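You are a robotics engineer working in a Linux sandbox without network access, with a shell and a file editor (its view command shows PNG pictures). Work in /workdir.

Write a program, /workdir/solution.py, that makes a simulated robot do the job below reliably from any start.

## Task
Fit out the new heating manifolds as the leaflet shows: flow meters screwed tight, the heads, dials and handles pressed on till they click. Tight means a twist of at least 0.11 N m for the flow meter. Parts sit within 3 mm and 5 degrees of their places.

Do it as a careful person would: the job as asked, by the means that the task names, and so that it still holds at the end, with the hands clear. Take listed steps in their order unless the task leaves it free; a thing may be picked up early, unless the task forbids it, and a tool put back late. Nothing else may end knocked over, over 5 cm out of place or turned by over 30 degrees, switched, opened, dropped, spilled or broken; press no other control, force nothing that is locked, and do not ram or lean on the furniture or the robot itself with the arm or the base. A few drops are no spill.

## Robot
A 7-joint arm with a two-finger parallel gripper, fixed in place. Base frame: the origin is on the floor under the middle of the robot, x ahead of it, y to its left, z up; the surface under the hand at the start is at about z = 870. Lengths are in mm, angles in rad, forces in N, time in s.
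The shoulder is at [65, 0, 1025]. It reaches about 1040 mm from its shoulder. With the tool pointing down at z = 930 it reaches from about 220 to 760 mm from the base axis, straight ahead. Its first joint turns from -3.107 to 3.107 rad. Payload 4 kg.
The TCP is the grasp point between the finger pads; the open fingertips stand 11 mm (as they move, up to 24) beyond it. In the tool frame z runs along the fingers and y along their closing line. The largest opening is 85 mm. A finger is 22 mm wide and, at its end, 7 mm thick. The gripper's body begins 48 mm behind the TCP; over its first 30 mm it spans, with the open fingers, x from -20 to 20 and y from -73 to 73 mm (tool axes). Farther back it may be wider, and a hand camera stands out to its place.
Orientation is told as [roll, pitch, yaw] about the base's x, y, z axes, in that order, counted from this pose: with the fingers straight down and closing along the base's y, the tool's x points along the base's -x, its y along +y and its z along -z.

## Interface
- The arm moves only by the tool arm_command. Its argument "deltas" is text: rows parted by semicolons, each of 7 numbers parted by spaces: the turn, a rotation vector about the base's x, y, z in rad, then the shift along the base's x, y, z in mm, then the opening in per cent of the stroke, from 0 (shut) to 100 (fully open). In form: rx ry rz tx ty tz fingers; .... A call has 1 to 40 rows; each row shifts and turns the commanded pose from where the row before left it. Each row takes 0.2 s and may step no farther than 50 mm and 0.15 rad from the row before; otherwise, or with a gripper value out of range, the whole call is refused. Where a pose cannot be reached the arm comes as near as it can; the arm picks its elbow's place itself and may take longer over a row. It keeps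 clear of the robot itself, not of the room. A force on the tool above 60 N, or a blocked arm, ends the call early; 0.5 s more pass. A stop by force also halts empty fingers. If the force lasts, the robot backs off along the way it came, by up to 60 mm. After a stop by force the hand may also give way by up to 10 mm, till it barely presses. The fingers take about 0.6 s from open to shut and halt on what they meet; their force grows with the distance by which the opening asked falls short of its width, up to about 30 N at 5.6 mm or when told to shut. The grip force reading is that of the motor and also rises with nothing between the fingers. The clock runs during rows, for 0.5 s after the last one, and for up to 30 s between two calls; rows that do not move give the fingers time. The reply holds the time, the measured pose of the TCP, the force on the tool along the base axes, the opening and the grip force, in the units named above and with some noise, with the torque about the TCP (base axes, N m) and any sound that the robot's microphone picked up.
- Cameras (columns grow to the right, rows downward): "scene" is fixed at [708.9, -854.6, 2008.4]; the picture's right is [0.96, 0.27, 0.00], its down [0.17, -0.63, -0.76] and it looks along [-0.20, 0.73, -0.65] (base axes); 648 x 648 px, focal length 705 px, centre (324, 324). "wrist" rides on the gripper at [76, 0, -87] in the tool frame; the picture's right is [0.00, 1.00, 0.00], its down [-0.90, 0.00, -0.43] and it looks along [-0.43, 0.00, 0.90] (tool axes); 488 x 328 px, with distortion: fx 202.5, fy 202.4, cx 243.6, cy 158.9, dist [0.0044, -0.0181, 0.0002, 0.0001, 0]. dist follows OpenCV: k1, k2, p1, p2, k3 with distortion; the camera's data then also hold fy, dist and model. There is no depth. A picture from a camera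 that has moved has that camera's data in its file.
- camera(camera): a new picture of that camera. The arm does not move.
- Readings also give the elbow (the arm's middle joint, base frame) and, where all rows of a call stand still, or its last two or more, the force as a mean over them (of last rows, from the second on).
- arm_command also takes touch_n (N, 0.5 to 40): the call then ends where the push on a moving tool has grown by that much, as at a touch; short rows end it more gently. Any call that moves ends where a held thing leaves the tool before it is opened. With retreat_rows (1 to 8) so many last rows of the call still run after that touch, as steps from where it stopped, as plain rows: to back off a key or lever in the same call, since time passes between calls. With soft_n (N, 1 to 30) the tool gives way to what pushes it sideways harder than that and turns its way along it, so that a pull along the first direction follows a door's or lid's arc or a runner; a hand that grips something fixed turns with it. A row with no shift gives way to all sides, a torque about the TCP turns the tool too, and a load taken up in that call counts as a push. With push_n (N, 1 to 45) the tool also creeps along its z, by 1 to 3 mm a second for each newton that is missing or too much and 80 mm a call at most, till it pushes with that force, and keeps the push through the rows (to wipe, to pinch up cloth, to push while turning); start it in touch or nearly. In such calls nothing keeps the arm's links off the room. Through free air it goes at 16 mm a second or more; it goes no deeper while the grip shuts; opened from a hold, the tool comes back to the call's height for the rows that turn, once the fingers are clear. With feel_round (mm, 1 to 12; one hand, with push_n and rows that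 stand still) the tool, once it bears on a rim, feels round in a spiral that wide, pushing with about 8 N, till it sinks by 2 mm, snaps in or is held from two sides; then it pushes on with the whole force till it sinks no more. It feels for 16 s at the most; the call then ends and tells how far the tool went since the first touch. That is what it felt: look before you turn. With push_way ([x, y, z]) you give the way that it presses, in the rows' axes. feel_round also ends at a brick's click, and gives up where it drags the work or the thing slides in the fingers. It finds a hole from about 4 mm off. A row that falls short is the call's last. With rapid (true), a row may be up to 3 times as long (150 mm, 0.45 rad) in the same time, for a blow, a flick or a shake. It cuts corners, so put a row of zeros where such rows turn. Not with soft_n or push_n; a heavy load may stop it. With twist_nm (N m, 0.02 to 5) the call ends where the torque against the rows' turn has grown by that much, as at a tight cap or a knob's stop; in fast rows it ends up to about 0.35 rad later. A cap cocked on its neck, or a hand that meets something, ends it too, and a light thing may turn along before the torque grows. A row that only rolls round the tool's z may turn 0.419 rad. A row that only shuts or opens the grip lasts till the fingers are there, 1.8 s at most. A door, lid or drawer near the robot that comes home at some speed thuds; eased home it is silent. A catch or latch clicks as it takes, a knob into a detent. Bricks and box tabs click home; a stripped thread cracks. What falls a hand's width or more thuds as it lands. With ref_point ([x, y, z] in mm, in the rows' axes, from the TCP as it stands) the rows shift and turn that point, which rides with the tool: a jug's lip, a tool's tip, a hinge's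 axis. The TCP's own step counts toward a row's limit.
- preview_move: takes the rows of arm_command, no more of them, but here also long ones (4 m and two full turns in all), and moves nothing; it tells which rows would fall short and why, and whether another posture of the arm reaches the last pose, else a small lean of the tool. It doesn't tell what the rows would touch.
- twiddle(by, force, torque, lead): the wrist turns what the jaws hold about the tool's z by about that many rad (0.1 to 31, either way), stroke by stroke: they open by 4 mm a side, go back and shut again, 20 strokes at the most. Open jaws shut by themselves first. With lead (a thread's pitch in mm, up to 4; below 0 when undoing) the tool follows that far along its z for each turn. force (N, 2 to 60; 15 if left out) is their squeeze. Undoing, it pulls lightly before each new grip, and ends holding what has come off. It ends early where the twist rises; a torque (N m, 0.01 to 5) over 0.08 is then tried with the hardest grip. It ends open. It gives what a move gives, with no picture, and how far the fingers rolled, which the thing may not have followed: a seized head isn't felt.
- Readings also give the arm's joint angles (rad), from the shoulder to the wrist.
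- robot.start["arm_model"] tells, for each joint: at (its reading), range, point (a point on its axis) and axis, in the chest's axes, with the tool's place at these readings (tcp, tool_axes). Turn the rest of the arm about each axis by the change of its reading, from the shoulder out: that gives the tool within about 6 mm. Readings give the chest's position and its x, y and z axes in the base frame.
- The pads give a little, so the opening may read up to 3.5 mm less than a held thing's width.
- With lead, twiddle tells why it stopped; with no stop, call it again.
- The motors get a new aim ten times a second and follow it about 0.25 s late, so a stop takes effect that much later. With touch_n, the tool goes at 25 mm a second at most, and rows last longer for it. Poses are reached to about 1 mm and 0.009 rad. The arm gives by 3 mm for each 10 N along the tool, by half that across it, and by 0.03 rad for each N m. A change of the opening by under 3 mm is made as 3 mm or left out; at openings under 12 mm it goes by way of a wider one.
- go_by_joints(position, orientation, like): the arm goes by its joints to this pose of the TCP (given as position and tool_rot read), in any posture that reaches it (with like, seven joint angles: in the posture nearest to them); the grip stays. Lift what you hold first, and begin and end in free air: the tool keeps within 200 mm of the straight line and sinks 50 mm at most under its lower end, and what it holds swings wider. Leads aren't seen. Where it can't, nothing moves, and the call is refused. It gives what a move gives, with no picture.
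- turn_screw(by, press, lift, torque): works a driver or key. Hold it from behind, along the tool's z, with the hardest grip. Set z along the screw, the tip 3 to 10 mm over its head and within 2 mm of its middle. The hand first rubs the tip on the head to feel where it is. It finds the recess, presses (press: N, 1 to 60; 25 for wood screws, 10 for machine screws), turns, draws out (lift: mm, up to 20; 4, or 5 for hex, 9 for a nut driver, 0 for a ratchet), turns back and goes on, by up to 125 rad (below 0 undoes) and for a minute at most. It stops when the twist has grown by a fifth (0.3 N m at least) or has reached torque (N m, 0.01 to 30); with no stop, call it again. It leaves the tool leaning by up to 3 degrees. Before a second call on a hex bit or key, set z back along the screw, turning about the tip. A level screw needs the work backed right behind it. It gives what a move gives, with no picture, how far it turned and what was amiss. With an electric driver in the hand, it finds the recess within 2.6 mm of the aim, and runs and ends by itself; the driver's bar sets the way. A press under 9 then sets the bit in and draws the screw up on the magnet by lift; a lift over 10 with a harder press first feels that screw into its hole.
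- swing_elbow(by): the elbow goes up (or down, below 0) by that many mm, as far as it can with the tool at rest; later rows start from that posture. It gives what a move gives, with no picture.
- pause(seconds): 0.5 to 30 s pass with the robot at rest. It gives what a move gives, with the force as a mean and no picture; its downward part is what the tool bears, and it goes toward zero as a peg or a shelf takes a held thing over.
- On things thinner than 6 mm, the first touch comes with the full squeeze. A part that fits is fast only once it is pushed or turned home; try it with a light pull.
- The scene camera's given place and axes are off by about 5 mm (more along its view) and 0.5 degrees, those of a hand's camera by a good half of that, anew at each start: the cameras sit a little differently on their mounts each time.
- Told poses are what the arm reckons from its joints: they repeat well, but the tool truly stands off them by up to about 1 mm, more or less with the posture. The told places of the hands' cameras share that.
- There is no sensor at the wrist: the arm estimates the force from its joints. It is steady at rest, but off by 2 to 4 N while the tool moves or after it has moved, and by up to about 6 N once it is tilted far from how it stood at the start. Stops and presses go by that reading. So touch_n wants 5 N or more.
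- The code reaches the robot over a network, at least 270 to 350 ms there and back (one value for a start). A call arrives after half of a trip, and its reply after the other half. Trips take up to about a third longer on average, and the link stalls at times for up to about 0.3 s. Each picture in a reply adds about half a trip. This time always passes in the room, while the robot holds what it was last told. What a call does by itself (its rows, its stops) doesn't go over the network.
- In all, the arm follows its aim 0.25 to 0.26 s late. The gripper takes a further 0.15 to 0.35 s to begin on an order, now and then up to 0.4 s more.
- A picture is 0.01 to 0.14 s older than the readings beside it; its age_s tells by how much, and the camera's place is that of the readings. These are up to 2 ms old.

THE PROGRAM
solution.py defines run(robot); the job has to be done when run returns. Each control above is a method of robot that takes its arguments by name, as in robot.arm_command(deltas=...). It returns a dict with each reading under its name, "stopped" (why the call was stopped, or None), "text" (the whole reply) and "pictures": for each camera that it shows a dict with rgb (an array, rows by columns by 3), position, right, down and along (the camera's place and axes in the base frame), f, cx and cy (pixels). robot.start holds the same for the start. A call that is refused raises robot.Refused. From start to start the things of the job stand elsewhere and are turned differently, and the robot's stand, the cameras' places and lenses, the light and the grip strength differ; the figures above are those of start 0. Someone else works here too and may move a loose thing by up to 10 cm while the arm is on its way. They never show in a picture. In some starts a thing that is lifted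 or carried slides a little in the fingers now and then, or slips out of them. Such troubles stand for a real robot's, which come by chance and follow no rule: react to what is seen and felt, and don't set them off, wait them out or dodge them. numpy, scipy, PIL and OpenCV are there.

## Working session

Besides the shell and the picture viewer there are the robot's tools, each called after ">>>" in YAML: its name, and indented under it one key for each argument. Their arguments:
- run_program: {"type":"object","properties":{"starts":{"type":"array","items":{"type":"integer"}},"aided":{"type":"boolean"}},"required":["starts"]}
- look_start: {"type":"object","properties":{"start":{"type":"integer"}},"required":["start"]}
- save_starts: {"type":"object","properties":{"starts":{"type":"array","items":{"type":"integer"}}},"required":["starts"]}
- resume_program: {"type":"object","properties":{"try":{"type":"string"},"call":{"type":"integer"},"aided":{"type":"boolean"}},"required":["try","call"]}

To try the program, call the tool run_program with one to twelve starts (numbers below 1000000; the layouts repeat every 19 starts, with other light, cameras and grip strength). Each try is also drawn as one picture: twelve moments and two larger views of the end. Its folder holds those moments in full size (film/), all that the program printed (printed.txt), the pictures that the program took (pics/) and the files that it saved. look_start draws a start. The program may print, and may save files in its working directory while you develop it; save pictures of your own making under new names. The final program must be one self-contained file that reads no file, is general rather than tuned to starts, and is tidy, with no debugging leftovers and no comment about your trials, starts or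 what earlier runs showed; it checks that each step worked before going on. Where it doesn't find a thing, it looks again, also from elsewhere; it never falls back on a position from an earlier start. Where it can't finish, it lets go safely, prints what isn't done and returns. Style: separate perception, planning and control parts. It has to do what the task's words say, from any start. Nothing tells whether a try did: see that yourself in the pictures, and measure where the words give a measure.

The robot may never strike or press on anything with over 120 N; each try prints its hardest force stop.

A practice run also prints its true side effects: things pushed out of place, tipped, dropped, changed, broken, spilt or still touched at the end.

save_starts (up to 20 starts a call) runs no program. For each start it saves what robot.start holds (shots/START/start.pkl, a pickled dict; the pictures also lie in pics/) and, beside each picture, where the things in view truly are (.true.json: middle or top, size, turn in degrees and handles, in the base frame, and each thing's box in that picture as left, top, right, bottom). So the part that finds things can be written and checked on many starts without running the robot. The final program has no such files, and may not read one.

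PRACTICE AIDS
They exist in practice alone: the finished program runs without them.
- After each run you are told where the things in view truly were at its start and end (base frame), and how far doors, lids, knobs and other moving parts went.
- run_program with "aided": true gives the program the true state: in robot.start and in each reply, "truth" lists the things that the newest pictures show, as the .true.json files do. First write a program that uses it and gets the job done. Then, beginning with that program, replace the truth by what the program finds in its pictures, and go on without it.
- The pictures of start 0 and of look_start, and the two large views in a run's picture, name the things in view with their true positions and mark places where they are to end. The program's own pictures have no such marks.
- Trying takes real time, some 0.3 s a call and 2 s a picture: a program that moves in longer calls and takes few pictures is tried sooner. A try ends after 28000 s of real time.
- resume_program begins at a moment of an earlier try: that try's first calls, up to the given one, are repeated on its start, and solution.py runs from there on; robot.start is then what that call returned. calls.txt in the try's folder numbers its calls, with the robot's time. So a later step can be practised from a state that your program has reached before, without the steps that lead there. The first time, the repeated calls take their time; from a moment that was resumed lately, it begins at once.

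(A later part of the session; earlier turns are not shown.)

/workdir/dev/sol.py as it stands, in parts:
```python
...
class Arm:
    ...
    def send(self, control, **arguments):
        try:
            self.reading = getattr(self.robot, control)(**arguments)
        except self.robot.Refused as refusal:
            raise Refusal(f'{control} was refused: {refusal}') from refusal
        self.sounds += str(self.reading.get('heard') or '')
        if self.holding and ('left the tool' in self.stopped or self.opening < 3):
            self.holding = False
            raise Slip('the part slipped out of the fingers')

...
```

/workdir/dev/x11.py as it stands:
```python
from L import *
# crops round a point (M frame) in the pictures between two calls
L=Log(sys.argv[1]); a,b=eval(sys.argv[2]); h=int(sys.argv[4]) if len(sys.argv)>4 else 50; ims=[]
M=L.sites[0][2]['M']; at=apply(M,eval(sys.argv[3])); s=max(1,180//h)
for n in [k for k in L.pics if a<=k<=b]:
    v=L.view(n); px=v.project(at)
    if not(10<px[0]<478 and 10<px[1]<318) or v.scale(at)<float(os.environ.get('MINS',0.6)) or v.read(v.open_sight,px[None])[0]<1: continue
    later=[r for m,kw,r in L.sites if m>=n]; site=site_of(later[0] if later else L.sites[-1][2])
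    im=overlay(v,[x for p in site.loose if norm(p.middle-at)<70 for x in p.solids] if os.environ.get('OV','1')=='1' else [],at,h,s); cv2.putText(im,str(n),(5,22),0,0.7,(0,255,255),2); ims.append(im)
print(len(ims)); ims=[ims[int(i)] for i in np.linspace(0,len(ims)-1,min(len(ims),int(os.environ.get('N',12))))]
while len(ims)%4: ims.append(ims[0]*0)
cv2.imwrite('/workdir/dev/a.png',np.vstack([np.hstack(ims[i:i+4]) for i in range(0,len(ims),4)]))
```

>>> run_program:
  starts: [0,2,3,6,9,11,14,18]
  aided: true

```text
start 0: the program ran to its end; ended at 4429 s after 1853 calls; force stops 0; side effects: none; picture: runs/032_start0/film.png
truly, at the start (base frame, mm): valve insert middle [292.0, 478.0, 888.0], turned 49.0 degrees; valve insert middle [146.0, 354.0, 888.0], turned -173.0 degrees; valve insert middle [-51.0, 535.0, 888.0], turned -155.0 degrees; valve insert middle [-30.0, 510.0, 881.0], turned 36.0 degrees; flow meter middle [238.0, 302.0, 895.0], turned 149.0 degrees; valve head middle [629.0, -11.0, 890.0], turned 9.0 degrees; flow meter middle [190.0, 396.0, 883.0], turned 149.0 degrees; valve head middle [600.0, 171.0, 890.0], turned 51.0 degrees; flow meter middle [226.0, 505.0, 883.0], turned 142.0 degrees; valve head middle [680.0, 77.0, 890.0], turned 174.0 degrees; flow meter middle [332.0, 425.0, 883.0], turned 19.0 degrees; valve head middle [511.0, 326.0, 890.0], turned -133.0 degrees; dial thermometer middle [11.0, 589.0, 886.0], turned -47.0 degrees; wing handle middle [703.0, -171.0, 878.0], turned 109.0 degrees; dial thermometer middle [102.0, 582.0, 886.0], turned -70.0 degrees; wing handle middle [786.0, 69.0, 878.0], turned -126.0 degrees
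truly, at the end (base frame, mm): flow meter middle [337.0, 146.0, 967.0], turned -43.0 degrees; valve head middle [379.0, 223.0, 964.0], turned -98.0 degrees; flow meter middle [373.0, 111.0, 967.0], turned 73.0 degrees; valve head middle [450.0, 153.0, 964.0], turned -126.0 degrees; flow meter middle [302.0, 182.0, 967.0], turned 67.0 degrees; valve head middle [415.0, 188.0, 964.0], turned 99.0 degrees; flow meter middle [267.0, 217.0, 967.0], turned -158.0 degrees; valve head middle [344.0, 259.0, 964.0], turned -124.0 degrees; dial thermometer middle [226.0, 258.0, 946.0], turned -140.0 degrees; wing handle middle [180.0, 304.0, 950.0], turned 135.0 degrees; dial thermometer middle [285.0, 318.0, 946.0], turned -100.0 degrees; wing handle middle [239.0, 363.0, 950.0], turned 135.0 degrees; nickel bars drawer middle [399.0, 655.0, 1063.0], slid to 0.0 (shut 0.0, open 160.0); brass pulls drawer middle [399.0, 655.0, 1145.0], slid to 0.0 (shut 0.0, open 160.0); brackets drawer middle [524.0, 530.0, 1063.0], slid to 0.0 (shut 0.0, open 160.0); dowels drawer middle [524.0, 530.0, 1145.0], slid to 0.0 (shut 0.0, open 160.0)
truly, parts that move: washers drawer slides from 0 (shut) to 160 (open) mm: 0 at the start, 0 to 0 on the way, 0 at the end; mending drawer slides from 0 (shut) to 160 (open) mm: 0 at the start, 0 to 0 on the way, 0 at the end; mirror plates drawer slides from 0 (shut) to 160 (open) mm: 0 at the start, 0 to 0 on the way, 0 at the end; keys drawer slides from 0 (shut) to 160 (open) mm: -0 at the start, -0 to -0 on the way, -0 at the end; coach screws drawer slides from 0 (shut) to 160 (open) mm: 0 at the start, 0 to 0 on the way, 0 at the end; brackets drawer slides from 0 (shut) to 160 (open) mm: 0 at the start, 0 to 0 on the way, 0 at the end; wedge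 pins drawer slides from 0 (shut) to 160 (open) mm: 0 at the start, 0 to 0 on the way, -0 at the end; magnets drawer slides from 0 (shut) to 160 (open) mm: 0 at the start, 0 to 0 on the way, 0 at the end
All parts are fitted.

start 2: the program ran to its end; ended at 4861 s after 2062 calls; force stops 0; side effects: none; picture: runs/032_start2/film.png
truly, at the start (base frame, mm): valve insert middle [553.0, 337.0, 888.0], turned -16.0 degrees; valve insert middle [360.0, 452.0, 888.0], turned 124.0 degrees; valve insert middle [278.0, 203.0, 888.0], turned -101.0 degrees; valve insert middle [611.0, 293.0, 888.0], turned 103.0 degrees; flow meter middle [392.0, 73.0, 915.0], turned -1.0 degrees; valve head middle [482.0, -338.0, 890.0], turned 113.0 degrees; flow meter middle [524.0, 225.0, 883.0], turned 16.0 degrees; valve head middle [387.0, -437.0, 890.0], turned -99.0 degrees; flow meter middle [546.0, 30.0, 883.0], turned -74.0 degrees; valve head middle [313.0, -479.0, 890.0], turned -158.0 degrees; flow meter middle [271.0, 353.0, 883.0], turned 101.0 degrees; valve head middle [351.0, -266.0, 890.0], turned -161.0 degrees; dial thermometer middle [423.0, 460.0, 886.0], turned -2.0 degrees; wing handle middle [609.0, -545.0, 878.0], turned -14.0 degrees; dial thermometer middle [299.0, 473.0, 886.0], turned 150.0 degrees; wing handle middle [408.0, -588.0, 878.0], turned 157.0 degrees
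truly, at the end (base frame, mm): flow meter middle [342.0, 15.0, 967.0], turned 0.0 degrees; valve head middle [426.0, -60.0, 964.0], turned 124.0 degrees; flow meter middle [342.0, -85.0, 967.0], turned 119.0 degrees; valve head middle [426.0, -10.0, 964.0], turned 108.0 degrees; flow meter middle [342.0, -35.0, 967.0], turned 8.0 degrees; valve head middle [426.0, -160.0, 964.0], turned -26.0 degrees; flow meter middle [342.0, -135.0, 967.0], turned 8.0 degrees; valve head middle [426.0, -110.0, 964.0], turned 16.0 degrees; dial thermometer middle [342.0, 73.0, 946.0], turned -124.0 degrees; wing handle middle [342.0, 138.0, 950.0], turned 90.0 degrees; dial thermometer middle [426.0, 73.0, 946.0], turned 141.0 degrees; wing handle middle [426.0, 138.0, 950.0], turned 90.0 degrees; beech dowel middle [731.0, 29.0, 1133.0], turned -94.0 degrees; brackets drawer middle [746.0, 54.0, 1063.0], slid to 0.0 (shut 0.0, open 160.0); dowels drawer middle [746.0, 54.0, 1145.0], slid to 0.0 (shut 0.0, open 160.0); nickel bars drawer middle [746.0, 231.0, 1063.0], slid to 0.0 (shut 0.0, open 160.0)
truly, parts that move: brackets drawer slides from 0 (shut) to 160 (open) mm: 0 at the start, 0 to 0 on the way, 0 at the end; dowels drawer slides from 0 (shut) to 160 (open) mm: 0 at the start, 0 to 0 on the way, 0 at the end; nickel bars drawer slides from 0 (shut) to 160 (open) mm: 0 at the start, 0 to 0 on the way, 0 at the end
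All parts are fitted.

start 3: the program ran to its end; ended at 3411 s after 1419 calls; force stops 0; side effects: none; picture: runs/032_start3/film.png
truly, at the start (base frame, mm): valve insert middle [441.0, 460.0, 888.0], turned 117.0 degrees; valve insert middle [630.0, 127.0, 888.0], turned -172.0 degrees; valve insert middle [614.0, 323.0, 888.0], turned -84.0 degrees; valve insert middle [376.0, 468.0, 888.0], turned 128.0 degrees; flow meter middle [529.0, 21.0, 883.0], turned -96.0 degrees; valve head middle [417.0, -406.0, 890.0], turned -81.0 degrees; flow meter middle [569.0, 392.0, 883.0], turned -55.0 degrees; valve head middle [552.0, -248.0, 890.0], turned -112.0 degrees; flow meter middle [536.0, -72.0, 883.0], turned -6.0 degrees; valve head middle [428.0, -536.0, 890.0], turned 92.0 degrees; flow meter middle [598.0, -11.0, 883.0], turned -67.0 degrees; valve head middle [519.0, -377.0, 890.0], turned 32.0 degrees; dial thermometer middle [365.0, 204.0, 883.0], turned 74.0 degrees; wing handle middle [361.0, -512.0, 878.0], turned 170.0 degrees; dial thermometer middle [593.0, 195.0, 886.0], turned -49.0 degrees; wing handle middle [451.0, -296.0, 878.0], turned 52.0 degrees
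truly, at the end (base frame, mm): flow meter middle [392.0, 15.0, 967.0], turned -177.0 degrees; valve head middle [476.0, -110.0, 964.0], turned -47.0 degrees; flow meter middle [392.0, -85.0, 967.0], turned -154.0 degrees; valve head middle [476.0, -10.0, 964.0], turned 110.0 degrees; flow meter middle [392.0, -135.0, 967.0], turned 60.0 degrees; valve head middle [476.0, -160.0, 964.0], turned -133.0 degrees; flow meter middle [392.0, -35.0, 967.0], turned -74.0 degrees; valve head middle [476.0, -60.0, 964.0], turned -45.0 degrees; dial thermometer middle [392.0, 73.0, 946.0], turned 167.0 degrees; wing handle middle [392.0, 138.0, 950.0], turned -90.0 degrees; dial thermometer middle [476.0, 73.0, 946.0], turned 167.0 degrees; wing handle middle [476.0, 138.0, 950.0], turned -90.0 degrees; nickel bars drawer middle [796.0, 231.0, 1063.0], slid to 0.0 (shut 0.0, open 160.0); brass pulls drawer middle [796.0, 231.0, 1145.0], slid to 0.0 (shut 0.0, open 160.0); brackets drawer middle [796.0, 54.0, 1063.0], slid to 0.0 (shut 0.0, open 160.0); dowels drawer middle [796.0, 54.0, 1145.0], slid to 0.0 (shut 0.0, open 160.0)
truly, parts that move: nickel bars drawer slides from 0 (shut) to 160 (open) mm: 0 at the start, 0 to 0 on the way, 0 at the end; brass pulls drawer slides from 0 (shut) to 160 (open) mm: 0 at the start, 0 to 0 on the way, 0 at the end; brackets drawer slides from 0 (shut) to 160 (open) mm: 0 at the start, 0 to 0 on the way, 0 at the end; dowels drawer slides from 0 (shut) to 160 (open) mm: 0 at the start, 0 to 0 on the way, 0 at the end
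All parts are fitted.

start 6: the program ran to its end; ended at 3279 s after 1314 calls; force stops 0; side effects: none; picture: runs/032_start6/film.png
truly, at the start (base frame, mm): valve insert middle [526.0, -254.0, 888.0], turned 46.0 degrees; valve insert middle [580.0, -390.0, 888.0], turned 77.0 degrees; valve insert middle [506.0, -452.0, 888.0], turned 2.0 degrees; valve insert middle [692.0, -113.0, 888.0], turned 125.0 degrees; flow meter middle [533.0, -332.0, 883.0], turned -57.0 degrees; valve head middle [34.0, -685.0, 890.0], turned 176.0 degrees; flow meter middle [593.0, 7.0, 883.0], turned -67.0 degrees; valve head middle [227.0, -735.0, 890.0], turned -58.0 degrees; flow meter middle [674.0, -210.0, 883.0], turned -172.0 degrees; valve head middle [-10.0, -586.0, 890.0], turned -164.0 degrees; flow meter middle [400.0, -493.0, 883.0], turned 115.0 degrees; valve head middle [222.0, -585.0, 890.0], turned -19.0 degrees; dial thermometer middle [658.0, -52.0, 886.0], turned -6.0 degrees; wing handle middle [121.0, -698.0, 878.0], turned 47.0 degrees; dial thermometer middle [492.0, -147.0, 895.0], turned 165.0 degrees; wing handle middle [84.0, -531.0, 878.0], turned -29.0 degrees
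truly, at the end (base frame, mm): flow meter middle [252.0, -373.0, 967.0], turned -148.0 degrees; valve head middle [259.0, -485.0, 964.0], turned -131.0 degrees; flow meter middle [217.0, -408.0, 967.0], turned 124.0 degrees; valve head middle [365.0, -379.0, 964.0], turned -44.0 degrees; flow meter middle [288.0, -337.0, 967.0], turned 134.0 degrees; valve head middle [294.0, -450.0, 964.0], turned -11.0 degrees; flow meter middle [323.0, -302.0, 967.0], turned -71.0 degrees; valve head middle [330.0, -414.0, 964.0], turned -170.0 degrees; dial thermometer middle [364.0, -261.0, 946.0], turned 123.0 degrees; wing handle middle [410.0, -215.0, 950.0], turned 45.0 degrees; dial thermometer middle [424.0, -320.0, 946.0], turned 176.0 degrees; wing handle middle [470.0, -274.0, 950.0], turned -135.0 degrees; brackets drawer middle [636.0, -560.0, 1063.0], slid to 0.0 (shut 0.0, open 160.0); dowels drawer middle [636.0, -560.0, 1145.0], slid to 0.0 (shut 0.0, open 160.0); nickel bars drawer middle [761.0, -435.0, 1063.0], slid to 0.0 (shut 0.0, open 160.0); brass pulls drawer middle [761.0, -435.0, 1145.0], slid to 0.0 (shut 0.0, open 160.0)
truly, parts that move: brackets drawer slides from 0 (shut) to 160 (open) mm: 0 at the start, 0 to 0 on the way, 0 at the end; dowels drawer slides from 0 (shut) to 160 (open) mm: 0 at the start, 0 to 0 on the way, 0 at the end; nickel bars drawer slides from 0 (shut) to 160 (open) mm: 0 at the start, 0 to 0 on the way, 0 at the end; brass pulls drawer slides from 0 (shut) to 160 (open) mm: 0 at the start, 0 to 0 on the way, 0 at the end
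All parts are fitted.

start 9: the program ran to its end; ended at 3984 s after 1665 calls; force stops 0; side effects: none; picture: runs/032_start9/film.png
truly, at the start (base frame, mm): valve insert middle [547.0, 174.0, 888.0], turned -163.0 degrees; valve insert middle [615.0, 22.0, 888.0], turned 69.0 degrees; valve insert middle [552.0, 107.0, 888.0], turned -85.0 degrees; valve insert middle [529.0, 289.0, 888.0], turned 96.0 degrees; flow meter middle [454.0, 441.0, 883.0], turned -34.0 degrees; valve head middle [419.0, -433.0, 890.0], turned 58.0 degrees; flow meter middle [544.0, 1.0, 883.0], turned -29.0 degrees; valve head middle [452.0, -344.0, 890.0], turned 157.0 degrees; flow meter middle [575.0, 380.0, 883.0], turned 130.0 degrees; valve head middle [653.0, -163.0, 890.0], turned -37.0 degrees; flow meter middle [541.0, -51.0, 883.0], turned 49.0 degrees; valve head middle [642.0, -422.0, 890.0], turned 8.0 degrees; dial thermometer middle [655.0, 159.0, 886.0], turned 54.0 degrees; wing handle middle [603.0, -289.0, 878.0], turned -18.0 degrees; dial thermometer middle [402.0, 304.0, 895.0], turned 107.0 degrees; wing handle middle [520.0, -249.0, 878.0], turned 82.0 degrees
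truly, at the end (base frame, mm): flow meter middle [392.0, -135.0, 967.0], turned -175.0 degrees; valve head middle [476.0, -10.0, 963.0], turned 99.0 degrees; flow meter middle [392.0, -35.0, 967.0], turned -116.0 degrees; valve head middle [476.0, -110.0, 964.0], turned -121.0 degrees; flow meter middle [392.0, -85.0, 967.0], turned 161.0 degrees; valve head middle [476.0, -160.0, 964.0], turned -30.0 degrees; flow meter middle [392.0, 15.0, 967.0], turned -176.0 degrees; valve head middle [476.0, -60.0, 964.0], turned -54.0 degrees; dial thermometer middle [392.0, 73.0, 946.0], turned 80.0 degrees; wing handle middle [392.0, 138.0, 950.0], turned 90.0 degrees; dial thermometer middle [476.0, 73.0, 946.0], turned 162.0 degrees; wing handle middle [476.0, 138.0, 950.0], turned 90.0 degrees; nickel bars drawer middle [796.0, 231.0, 1063.0], slid to 0.0 (shut 0.0, open 160.0); brass pulls drawer middle [796.0, 231.0, 1145.0], slid to 0.0 (shut 0.0, open 160.0); brackets drawer middle [796.0, 54.0, 1063.0], slid to 0.0 (shut 0.0, open 160.0); dowels drawer middle [796.0, 54.0, 1145.0], slid to 0.0 (shut 0.0, open 160.0)
truly, parts that move: nickel bars drawer slides from 0 (shut) to 160 (open) mm: 0 at the start, 0 to 0 on the way, 0 at the end; brass pulls drawer slides from 0 (shut) to 160 (open) mm: 0 at the start, 0 to 0 on the way, 0 at the end; brackets drawer slides from 0 (shut) to 160 (open) mm: 0 at the start, 0 to 0 on the way, 0 at the end; dowels drawer slides from 0 (shut) to 160 (open) mm: 0 at the start, 0 to 0 on the way, 0 at the end
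All parts are fitted.

start 11: the program ran to its end; ended at 3861 s after 1591 calls; force stops 0; side effects: none; picture: runs/032_start11/film.png
truly, at the start (base frame, mm): valve insert middle [564.0, 354.0, 888.0], turned 17.0 degrees; valve insert middle [333.0, 255.0, 888.0], turned 64.0 degrees; valve insert middle [654.0, 193.0, 888.0], turned 21.0 degrees; valve insert middle [375.0, 600.0, 888.0], turned -149.0 degrees; flow meter middle [327.0, 399.0, 883.0], turned -96.0 degrees; valve head middle [472.0, -353.0, 890.0], turned -110.0 degrees; flow meter middle [324.0, 177.0, 886.0], turned -135.0 degrees; valve head middle [573.0, -318.0, 890.0], turned 101.0 degrees; flow meter middle [591.0, 154.0, 883.0], turned 98.0 degrees; valve head middle [424.0, -210.0, 890.0], turned 111.0 degrees; flow meter middle [321.0, 326.0, 883.0], turned -97.0 degrees; valve head middle [573.0, -107.0, 890.0], turned 85.0 degrees; dial thermometer middle [636.0, 373.0, 886.0], turned 143.0 degrees; wing handle middle [398.0, -335.0, 878.0], turned 90.0 degrees; dial thermometer middle [434.0, 167.0, 898.0], turned 56.0 degrees; wing handle middle [430.0, -457.0, 878.0], turned -157.0 degrees
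truly, at the end (base frame, mm): flow meter middle [392.0, -35.0, 967.0], turned -91.0 degrees; valve head middle [476.0, 90.0, 964.0], turned -71.0 degrees; flow meter middle [392.0, 115.0, 967.0], turned 21.0 degrees; valve head middle [476.0, -60.0, 964.0], turned 75.0 degrees; flow meter middle [392.0, 65.0, 967.0], turned 148.0 degrees; valve head middle [476.0, 40.0, 964.0], turned 126.0 degrees; flow meter middle [392.0, 15.0, 967.0], turned 35.0 degrees; valve head middle [476.0, -10.0, 964.0], turned 145.0 degrees; dial thermometer middle [705.0, 228.0, 883.0], turned -166.0 degrees; wing handle middle [392.0, 238.0, 950.0], turned 90.0 degrees; dial thermometer middle [476.0, 173.0, 946.0], turned 164.0 degrees; wing handle middle [476.0, 238.0, 950.0], turned -90.0 degrees; brackets drawer middle [796.0, 154.0, 1063.0], slid to 0.0 (shut 0.0, open 160.0); dowels drawer middle [796.0, 154.0, 1145.0], slid to 0.0 (shut 0.0, open 160.0); coach screws drawer middle [796.0, 154.0, 981.0], slid to 0.0 (shut 0.0, open 160.0); nickel bars drawer middle [796.0, 331.0, 1063.0], slid to 0.0 (shut 0.0, open 160.0)
truly, parts that move: brackets drawer slides from 0 (shut) to 160 (open) mm: 0 at the start, 0 to 0 on the way, 0 at the end; dowels drawer slides from 0 (shut) to 160 (open) mm: 0 at the start, 0 to 0 on the way, 0 at the end; coach screws drawer slides from 0 (shut) to 160 (open) mm: 0 at the start, 0 to 0 on the way, 0 at the end; nickel bars drawer slides from 0 (shut) to 160 (open) mm: 0 at the start, 0 to 0 on the way, 0 at the end
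Not fitted: red dial.

start 14: the program ran to its end; ended at 3418 s after 1388 calls; force stops 0; side effects: none; picture: runs/032_start14/film.png
truly, at the start (base frame, mm): valve insert middle [445.0, 561.0, 888.0], turned -31.0 degrees; valve insert middle [328.0, 171.0, 888.0], turned -149.0 degrees; valve insert middle [667.0, 201.0, 888.0], turned -17.0 degrees; valve insert middle [591.0, 142.0, 888.0], turned 174.0 degrees; flow meter middle [508.0, 297.0, 883.0], turned 165.0 degrees; valve head middle [343.0, -180.0, 890.0], turned 149.0 degrees; flow meter middle [538.0, 108.0, 883.0], turned 10.0 degrees; valve head middle [364.0, -342.0, 890.0], turned 75.0 degrees; flow meter middle [426.0, 28.0, 895.0], turned 87.0 degrees; valve head middle [440.0, -173.0, 890.0], turned -30.0 degrees; flow meter middle [539.0, 409.0, 883.0], turned 63.0 degrees; valve head middle [444.0, -272.0, 890.0], turned -89.0 degrees; dial thermometer middle [336.0, 277.0, 886.0], turned -112.0 degrees; wing handle middle [525.0, -253.0, 878.0], turned -10.0 degrees; dial thermometer middle [367.0, 590.0, 886.0], turned 109.0 degrees; wing handle middle [459.0, -414.0, 878.0], turned -97.0 degrees
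truly, at the end (base frame, mm): flow meter middle [392.0, 65.0, 967.0], turned 78.0 degrees; valve head middle [476.0, 40.0, 964.0], turned -97.0 degrees; flow meter middle [392.0, 115.0, 967.0], turned 154.0 degrees; valve head middle [476.0, -10.0, 964.0], turned 15.0 degrees; flow meter middle [392.0, -35.0, 967.0], turned 160.0 degrees; valve head middle [476.0, 90.0, 964.0], turned -34.0 degrees; flow meter middle [392.0, 15.0, 967.0], turned 104.0 degrees; valve head middle [476.0, -60.0, 964.0], turned 105.0 degrees; dial thermometer middle [392.0, 173.0, 946.0], turned -179.0 degrees; wing handle middle [392.0, 238.0, 950.0], turned 90.0 degrees; dial thermometer middle [476.0, 173.0, 946.0], turned -179.0 degrees; wing handle middle [476.0, 238.0, 950.0], turned -90.0 degrees; brackets drawer middle [796.0, 154.0, 1063.0], slid to 0.0 (shut 0.0, open 160.0); dowels drawer middle [796.0, 154.0, 1145.0], slid to 0.0 (shut 0.0, open 160.0); jointing biscuit middle [756.0, 18.0, 1130.0], turned -88.0 degrees; coach screws drawer middle [796.0, 154.0, 981.0], slid to 0.0 (shut 0.0, open 160.0)
truly, parts that move: brackets drawer slides from 0 (shut) to 160 (open) mm: 0 at the start, 0 to 0 on the way, 0 at the end; dowels drawer slides from 0 (shut) to 160 (open) mm: 0 at the start, 0 to 0 on the way, 0 at the end; coach screws drawer slides from 0 (shut) to 160 (open) mm: 0 at the start, 0 to 0 on the way, 0 at the end
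All parts are fitted.

start 18: the program ran to its end; ended at 3622 s after 1476 calls; force stops 0; side effects: none; picture: runs/032_start18/film.png
truly, at the start (base frame, mm): valve insert middle [284.0, 83.0, 888.0], turned -154.0 degrees; valve insert middle [428.0, 148.0, 888.0], turned -149.0 degrees; valve insert middle [585.0, -12.0, 888.0], turned -170.0 degrees; valve insert middle [284.0, 141.0, 888.0], turned 101.0 degrees; flow meter middle [520.0, -9.0, 883.0], turned 30.0 degrees; valve head middle [258.0, -53.0, 890.0], turned 174.0 degrees; flow meter middle [504.0, 299.0, 883.0], turned 42.0 degrees; valve head middle [343.0, -510.0, 890.0], turned 168.0 degrees; flow meter middle [483.0, -84.0, 883.0], turned -22.0 degrees; valve head middle [555.0, -246.0, 890.0], turned -92.0 degrees; flow meter middle [500.0, 48.0, 883.0], turned 96.0 degrees; valve head middle [386.0, -611.0, 890.0], turned 7.0 degrees; dial thermometer middle [332.0, 460.0, 886.0], turned 72.0 degrees; wing handle middle [610.0, -381.0, 878.0], turned -113.0 degrees; dial thermometer middle [438.0, 416.0, 887.0], turned 80.0 degrees; wing handle middle [422.0, -359.0, 878.0], turned 121.0 degrees
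truly, at the end (base frame, mm): flow meter middle [342.0, -85.0, 967.0], turned 116.0 degrees; valve head middle [426.0, -60.0, 964.0], turned -161.0 degrees; flow meter middle [342.0, -185.0, 967.0], turned 147.0 degrees; valve head middle [426.0, -110.0, 964.0], turned -26.0 degrees; flow meter middle [342.0, -135.0, 967.0], turned 173.0 degrees; valve head middle [426.0, -210.0, 964.0], turned -111.0 degrees; flow meter middle [342.0, -35.0, 967.0], turned -64.0 degrees; valve head middle [426.0, -160.0, 964.0], turned -34.0 degrees; dial thermometer middle [342.0, 23.0, 946.0], turned -13.0 degrees; wing handle middle [342.0, 88.0, 950.0], turned 90.0 degrees; dial thermometer middle [426.0, 23.0, 946.0], turned -68.0 degrees; wing handle middle [426.0, 88.0, 950.0], turned -90.0 degrees; brackets drawer middle [746.0, 4.0, 1063.0], slid to 0.0 (shut 0.0, open 160.0); dowels drawer middle [746.0, 4.0, 1145.0], slid to 0.0 (shut 0.0, open 160.0); nickel bars drawer middle [746.0, 181.0, 1063.0], slid to 0.0 (shut 0.0, open 160.0); brass pulls drawer middle [746.0, 181.0, 1145.0], slid to 0.0 (shut 0.0, open 160.0)
truly, parts that move: washers drawer slides from 0 (shut) to 160 (open) mm: 0 at the start, 0 to 0 on the way, 0 at the end; coach screws drawer slides from 0 (shut) to 160 (open) mm: 0 at the start, 0 to 0 on the way, 0 at the end; nickel bars drawer slides from 0 (shut) to 160 (open) mm: 0 at the start, 0 to 0 on the way, 0 at the end; mending drawer slides from 0 (shut) to 160 (open) mm: 0 at the start, 0 to 0 on the way, 0 at the end; mirror plates drawer slides from 0 (shut) to 160 (open) mm: 0 at the start, 0 to 0 on the way, 0 at the end; top bolts drawer slides from 0 (shut) to 160 (open) mm: 0 at the start, 0 to 0 on the way, 0 at the end; wedges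 drawer slides from 0 (shut) to 160 (open) mm: 0 at the start, 0 to 0 on the way, 0 at the end; blocks drawer slides from 0 (shut) to 160 (open) mm: 0 at the start, 0 to 0 on the way, 0 at the end
All parts are fitted.
```

```bash
cd /workdir/dev; grep -c "PRACTICE" ../runs/032*/trace.txt | cut -c17- | tr '\n' ' '; echo; grep -h -E "plan [a-z ]*\[2[3-9]" ../runs/032*/trace.txt | wc -l; for d in ../runs/032*; do echo "== ${d##*start}"; grep -E "TROUBLE|LOST|SEARCH|NONE|SHOVE|SHORT|TRAWL|NOADJ|CRASH" $d/trace.txt | grep -v "PRACTICE" | sed 's/TROUBLE in advance//; s/the part slipped out of the fingers//; s/Trouble the//;s/valve //' | cut -c1-100; done
```

```text
t0/trace.txt:18 t11/trace.txt:13 t14/trace.txt:10 t18/trace.txt:9 t2/trace.txt:15 t3/trace.txt:15 t6/trace.txt:11 t9/trace.txt:15 
99
== 0
1184 2906s     flow meter is not where it was at [66, -449, 64] ['take']
1732 4174s   ROUND red handle LOST red handle[261,58,11] t180 m0.56
== 11
590 1345s     head is not where it was at [-30, 67, 176] []
1150 2936s   ROUND red dial LOST 
1187 3009s SEARCH red dial 
1224 3087s SEARCH red dial 
1224 3087s TRAWL 13
1234 3113s TRAWL 15
1243 3128s TRAWL 14
1288 3218s SEARCH red dial 
1445 3555s     red dial is not where it was at [-46, -837, 126] []
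1458 3581s   ROUND red dial LOST 
1493 3652s SEARCH red dial 
1528 3725s SEARCH red dial 
1528 3725s TRAWL 13
1577 3825s SEARCH red dial 
== 14
138 310s     flow meter is hard to get at; others go first at [-9, -117, 136] []
148 334s   SHOVE None 0.0s
511 1151s     head is not where it was at [160, -199, 88] ['take']
546 1227s     head is not where it was at [-84, -331, 143] []
557 1253s   ROUND head LOST 
594 1333s SEARCH head head[238,213,20] t90 m0.94
1100 2806s    Slip  at [195, 305, 84] ['carry', '_dropping_ferry']
== 18
133 328s    Slip  at [144, -118, 70] ['carry', '_dropping_ferry']
142 344s     head is not where it was at [-2, 83, 115] []
267 612s     insert is not where it was at [-178, 178, 99] []
278 633s   ROUND insert LOST insert[221,200,10] t90 m0.39; insert[252,354,11] t79 m0.57
321 728s    Slip  at [172, 54, 48] ['set_down', 'lower']
334 753s     insert is not where it was at [183, 31, 85] ['take']
341 765s     insert is not where it was at [134, 136, 126] []
364 822s     insert has twisted in the fingers at [179, -26, 58] ['carry', 'check_hold']
997 2516s    Slip  at [202, 99, 139] ['carry', '_dropping_ferry']
1019 2566s    Slip  at [133, 121, 84] ['carry', '_dropping_ferry']
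1245 3117s    Slip  at [79, -421, 72] ['take', 'grasp']
1285 3198s   ROUND blue handle LOST blue handle[264,224,11] t180 m0.50
1287 3203s     blue handle is hard to get at; others go first at [176, 202, 160] []
1292 3210s   SHOVE None 3.1s
1435 3532s    Slip  at [93, -404, 145] ['carry', '_dropping_ferry']
== 2
333 741s    Slip  at [-77, 167, 97] ['take', 'grasp']
344 761s   ROUND insert LOST insert[-80,168,31] t0 m0.42
358 792s    Slip  at [-84, 169, 81] ['take', 'grasp']
369 814s   ROUND insert LOST insert[-85,172,46] t0 m0.51
378 832s     insert is not where it was at [-83, 175, 112] ['take']
392 858s     insert is not where it was at [-85, 172, 112] ['take']
403 880s   ROUND insert LOST insert[-83,171,37] t90 m0.43; insert[-122,155,11] t90 m0.44; insert[220
408 892s     insert is not where it was at [-203, 190, 85] []
419 917s   ROUND insert LOST insert[220,203,11] t90 m0.36; insert[-117,172,11] t79 m0.38
425 930s     insert is not where it was at [136, 214, 132] []
436 950s   ROUND insert LOST insert[-117,172,11] t79 m0.38; insert[-72,174,37] t90 m0.44; insert[225
445 965s SEARCH insert insert[-83,173,37] t90 m0.66
449 974s     insert is not where it was at [-158, 180, 124] []
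459 998s   ROUND insert LOST insert[-85,173,46] t0 m0.58
468 1017s     insert is not where it was at [-86, 173, 112] ['take']
479 1039s   ROUND insert LOST insert[219,205,11] t79 m0.41; insert[-87,170,37] t90 m0.44; insert[-11
1405 3427s    Slip  at [191, 196, 81] ['carry', '_dropping_ferry']
1560 3751s   ROUND red handle LOST red handle[264,58,12] t180 m0.49
1649 3946s     insert is not where it was at [166, 214, 144] []
1654 3956s     insert is not where it was at [-191, 193, 85] []
1665 3978s   ROUND insert LOST insert[-122,158,20] t0 m0.36; insert[216,199,11] t90 m0.49
1669 3988s     insert is not where it was at [158, 223, 145] []
1679 4005s   ROUND insert LOST insert[-122,158,20] t0 m0.36
1716 4077s SEARCH insert insert[-83,173,37] t90 m0.61
1730 4109s     insert is not where it was at [-83, 176, 111] ['take']
1741 4131s   ROUND insert LOST insert[-88,170,37] t90 m0.60; insert[-114,165,11] t79 m0.55
1747 4143s     insert is not where it was at [-115, 202, 121] []
1757 4165s   ROUND insert LOST insert[-85,174,46] t0 m0.43
1761 4174s     insert is not where it was at [-159, 181, 133] []
1777 4210s     insert is not where it was at [-85, 172, 112] ['take']
1788 4231s   ROUND insert LOST insert[216,201,11] t79 m0.47; insert[-85,172,46] t0 m0.58
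1793 4242s     insert is not where it was at [159, 226, 145] []
1825 4331s    Miss the insert did not go on at [42, -235, 137] ['fit']
1835 4361s TRAWL 3
1908 4518s    Slip  at [94, -332, 87] ['carry', '_dropping_ferry']
1918 4536s     head is not where it was at [146, 451, 129] []
1924 4548s     head is not where it was at [168, 392, 128] []
1936 4580s   ROUND head LOST 
1976 4670s SEARCH head head[143,-345,20] t90 m0.77
== 3
494 1092s     head is not where it was at [140, -402, 87] ['take']
1249 3062s   ROUND blue handle LOST blue handle[263,-493,12] t180 m0.54
1251 3066s     blue handle is hard to get at; others go first at [176, -472, 160] []
1256 3073s   SHOVE None 0.6s
== 6
1248 3133s     red handle is not where it was at [50, -449, 56] ['take']
== 9
244 529s     insert is not where it was at [205, 234, 60] ['take']
295 627s     insert is not where it was at [41, -179, 141] []
305 652s     insert is not where it was at [198, 205, 84] ['take']
317 676s   ROUND insert LOST insert[-103,171,11] t90 m0.64; insert[221,189,20] t0 m0.49; insert[225,
324 693s     insert is not where it was at [-135, 202, 117] []
335 716s   ROUND insert LOST insert[221,189,20] t0 m0.49; insert[225,199,12] t79 m0.37; insert[-124,
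339 725s     insert is not where it was at [131, 177, 124] []
349 746s   ROUND insert LOST insert[-124,169,12] t79 m0.39; insert[222,190,20] t0 m0.53
381 814s SEARCH insert insert[41,-183,80] t0 m0.90; insert[244,-336,11] t90 m0.79
```

```bash
cd /workdir/dev; export OMP_NUM_THREADS=1; N=8 python x11.py 32_11 "1135,1300" "(268,55,15)" 45; cp a.png b.png; N=12 python x11.py 32_2 "334,480" "(-83,172,36)" 40; sed -n '/^322 /,/^48[0-9] /p' ../runs/032_start2/trace.txt | grep -v ROUND | cut -c1-170 | head -40; grep -E "^3[0-9][0-9] .*plan" ../runs/032_start2/trace.txt | cut -c1-170
```

```text
6
41
322 717s plan insert[-76,167,31] t0 m0.79 TRUE[-0.3,1.3,-3.4] t0 c1.4 w22/38 sl0 lean0 -> fit0 [42, -233] 0.2s
332 738s   caught TRUE[0.2,-0.9,1.2] t0 w22.0
333 741s   TROUBLE in advance Slip the part slipped out of the fingers at [-77, 167, 97] ['take', 'grasp']
349 774s plan insert[-86,169,46] t8 m0.49 TRUE[4.9,0.5,-7.1] t36 c1.2 w22/38 sl0 lean8 -> fit0 [42, -233] 0.4s
357 791s   caught TRUE[4.9,2.0,4.9] t36 w22.3
358 792s   TROUBLE in advance Slip the part slipped out of the fingers at [-84, 169, 81] ['take', 'grasp']
373 823s plan insert[-85,172,45] t3 m0.52 TRUE[3.6,-1.8,-7.3] t36 c1.1 w22/38 sl0 lean3 -> fit0 [42, -233] 0.3s
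378 832s   TROUBLE in advance Trouble the valve insert is not where it was at [-83, 175, 112] ['take']
385 844s plan insert[-85,172,46] t0 m0.43 TRUE[3.5,-1.7,-7.9] t36 c1.1 w22/38 sl0 lean0 -> fit0 [42, -233] 0.4s
392 858s   TROUBLE in advance Trouble the valve insert is not where it was at [-85, 172, 112] ['take']
408 892s   TROUBLE in advance Trouble the valve insert is not where it was at [-203, 190, 85] []
425 930s   TROUBLE in advance Trouble the valve insert is not where it was at [136, 214, 132] []
445 965s SEARCH valve insert insert[-83,173,37] t90 m0.66
449 974s   TROUBLE in advance Trouble the valve insert is not where it was at [-158, 180, 124] []
463 1008s plan insert[-85,172,46] t0 m0.48 TRUE[3.8,-1.9,-7.9] t36 c1.1 w22/38 sl0 lean0 -> fit0 [42, -233] 0.4s
468 1017s   TROUBLE in advance Trouble the valve insert is not where it was at [-86, 173, 112] ['take']
482 1048s plan head[159,-200,25] t0 m0.67 TRUE[-0.4,0.2,-0.6] t0 c0.2 w40/56 sl0 lean0 -> fit0 [42, -83] 0.3s
322 717s plan insert[-76,167,31] t0 m0.79 TRUE[-0.3,1.3,-3.4] t0 c1.4 w22/38 sl0 lean0 -> fit0 [42, -233] 0.2s
349 774s plan insert[-86,169,46] t8 m0.49 TRUE[4.9,0.5,-7.1] t36 c1.2 w22/38 sl0 lean8 -> fit0 [42, -233] 0.4s
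373 823s plan insert[-85,172,45] t3 m0.52 TRUE[3.6,-1.8,-7.3] t36 c1.1 w22/38 sl0 lean3 -> fit0 [42, -233] 0.3s
385 844s plan insert[-85,172,46] t0 m0.43 TRUE[3.5,-1.7,-7.9] t36 c1.1 w22/38 sl0 lean0 -> fit0 [42, -233] 0.4s
```

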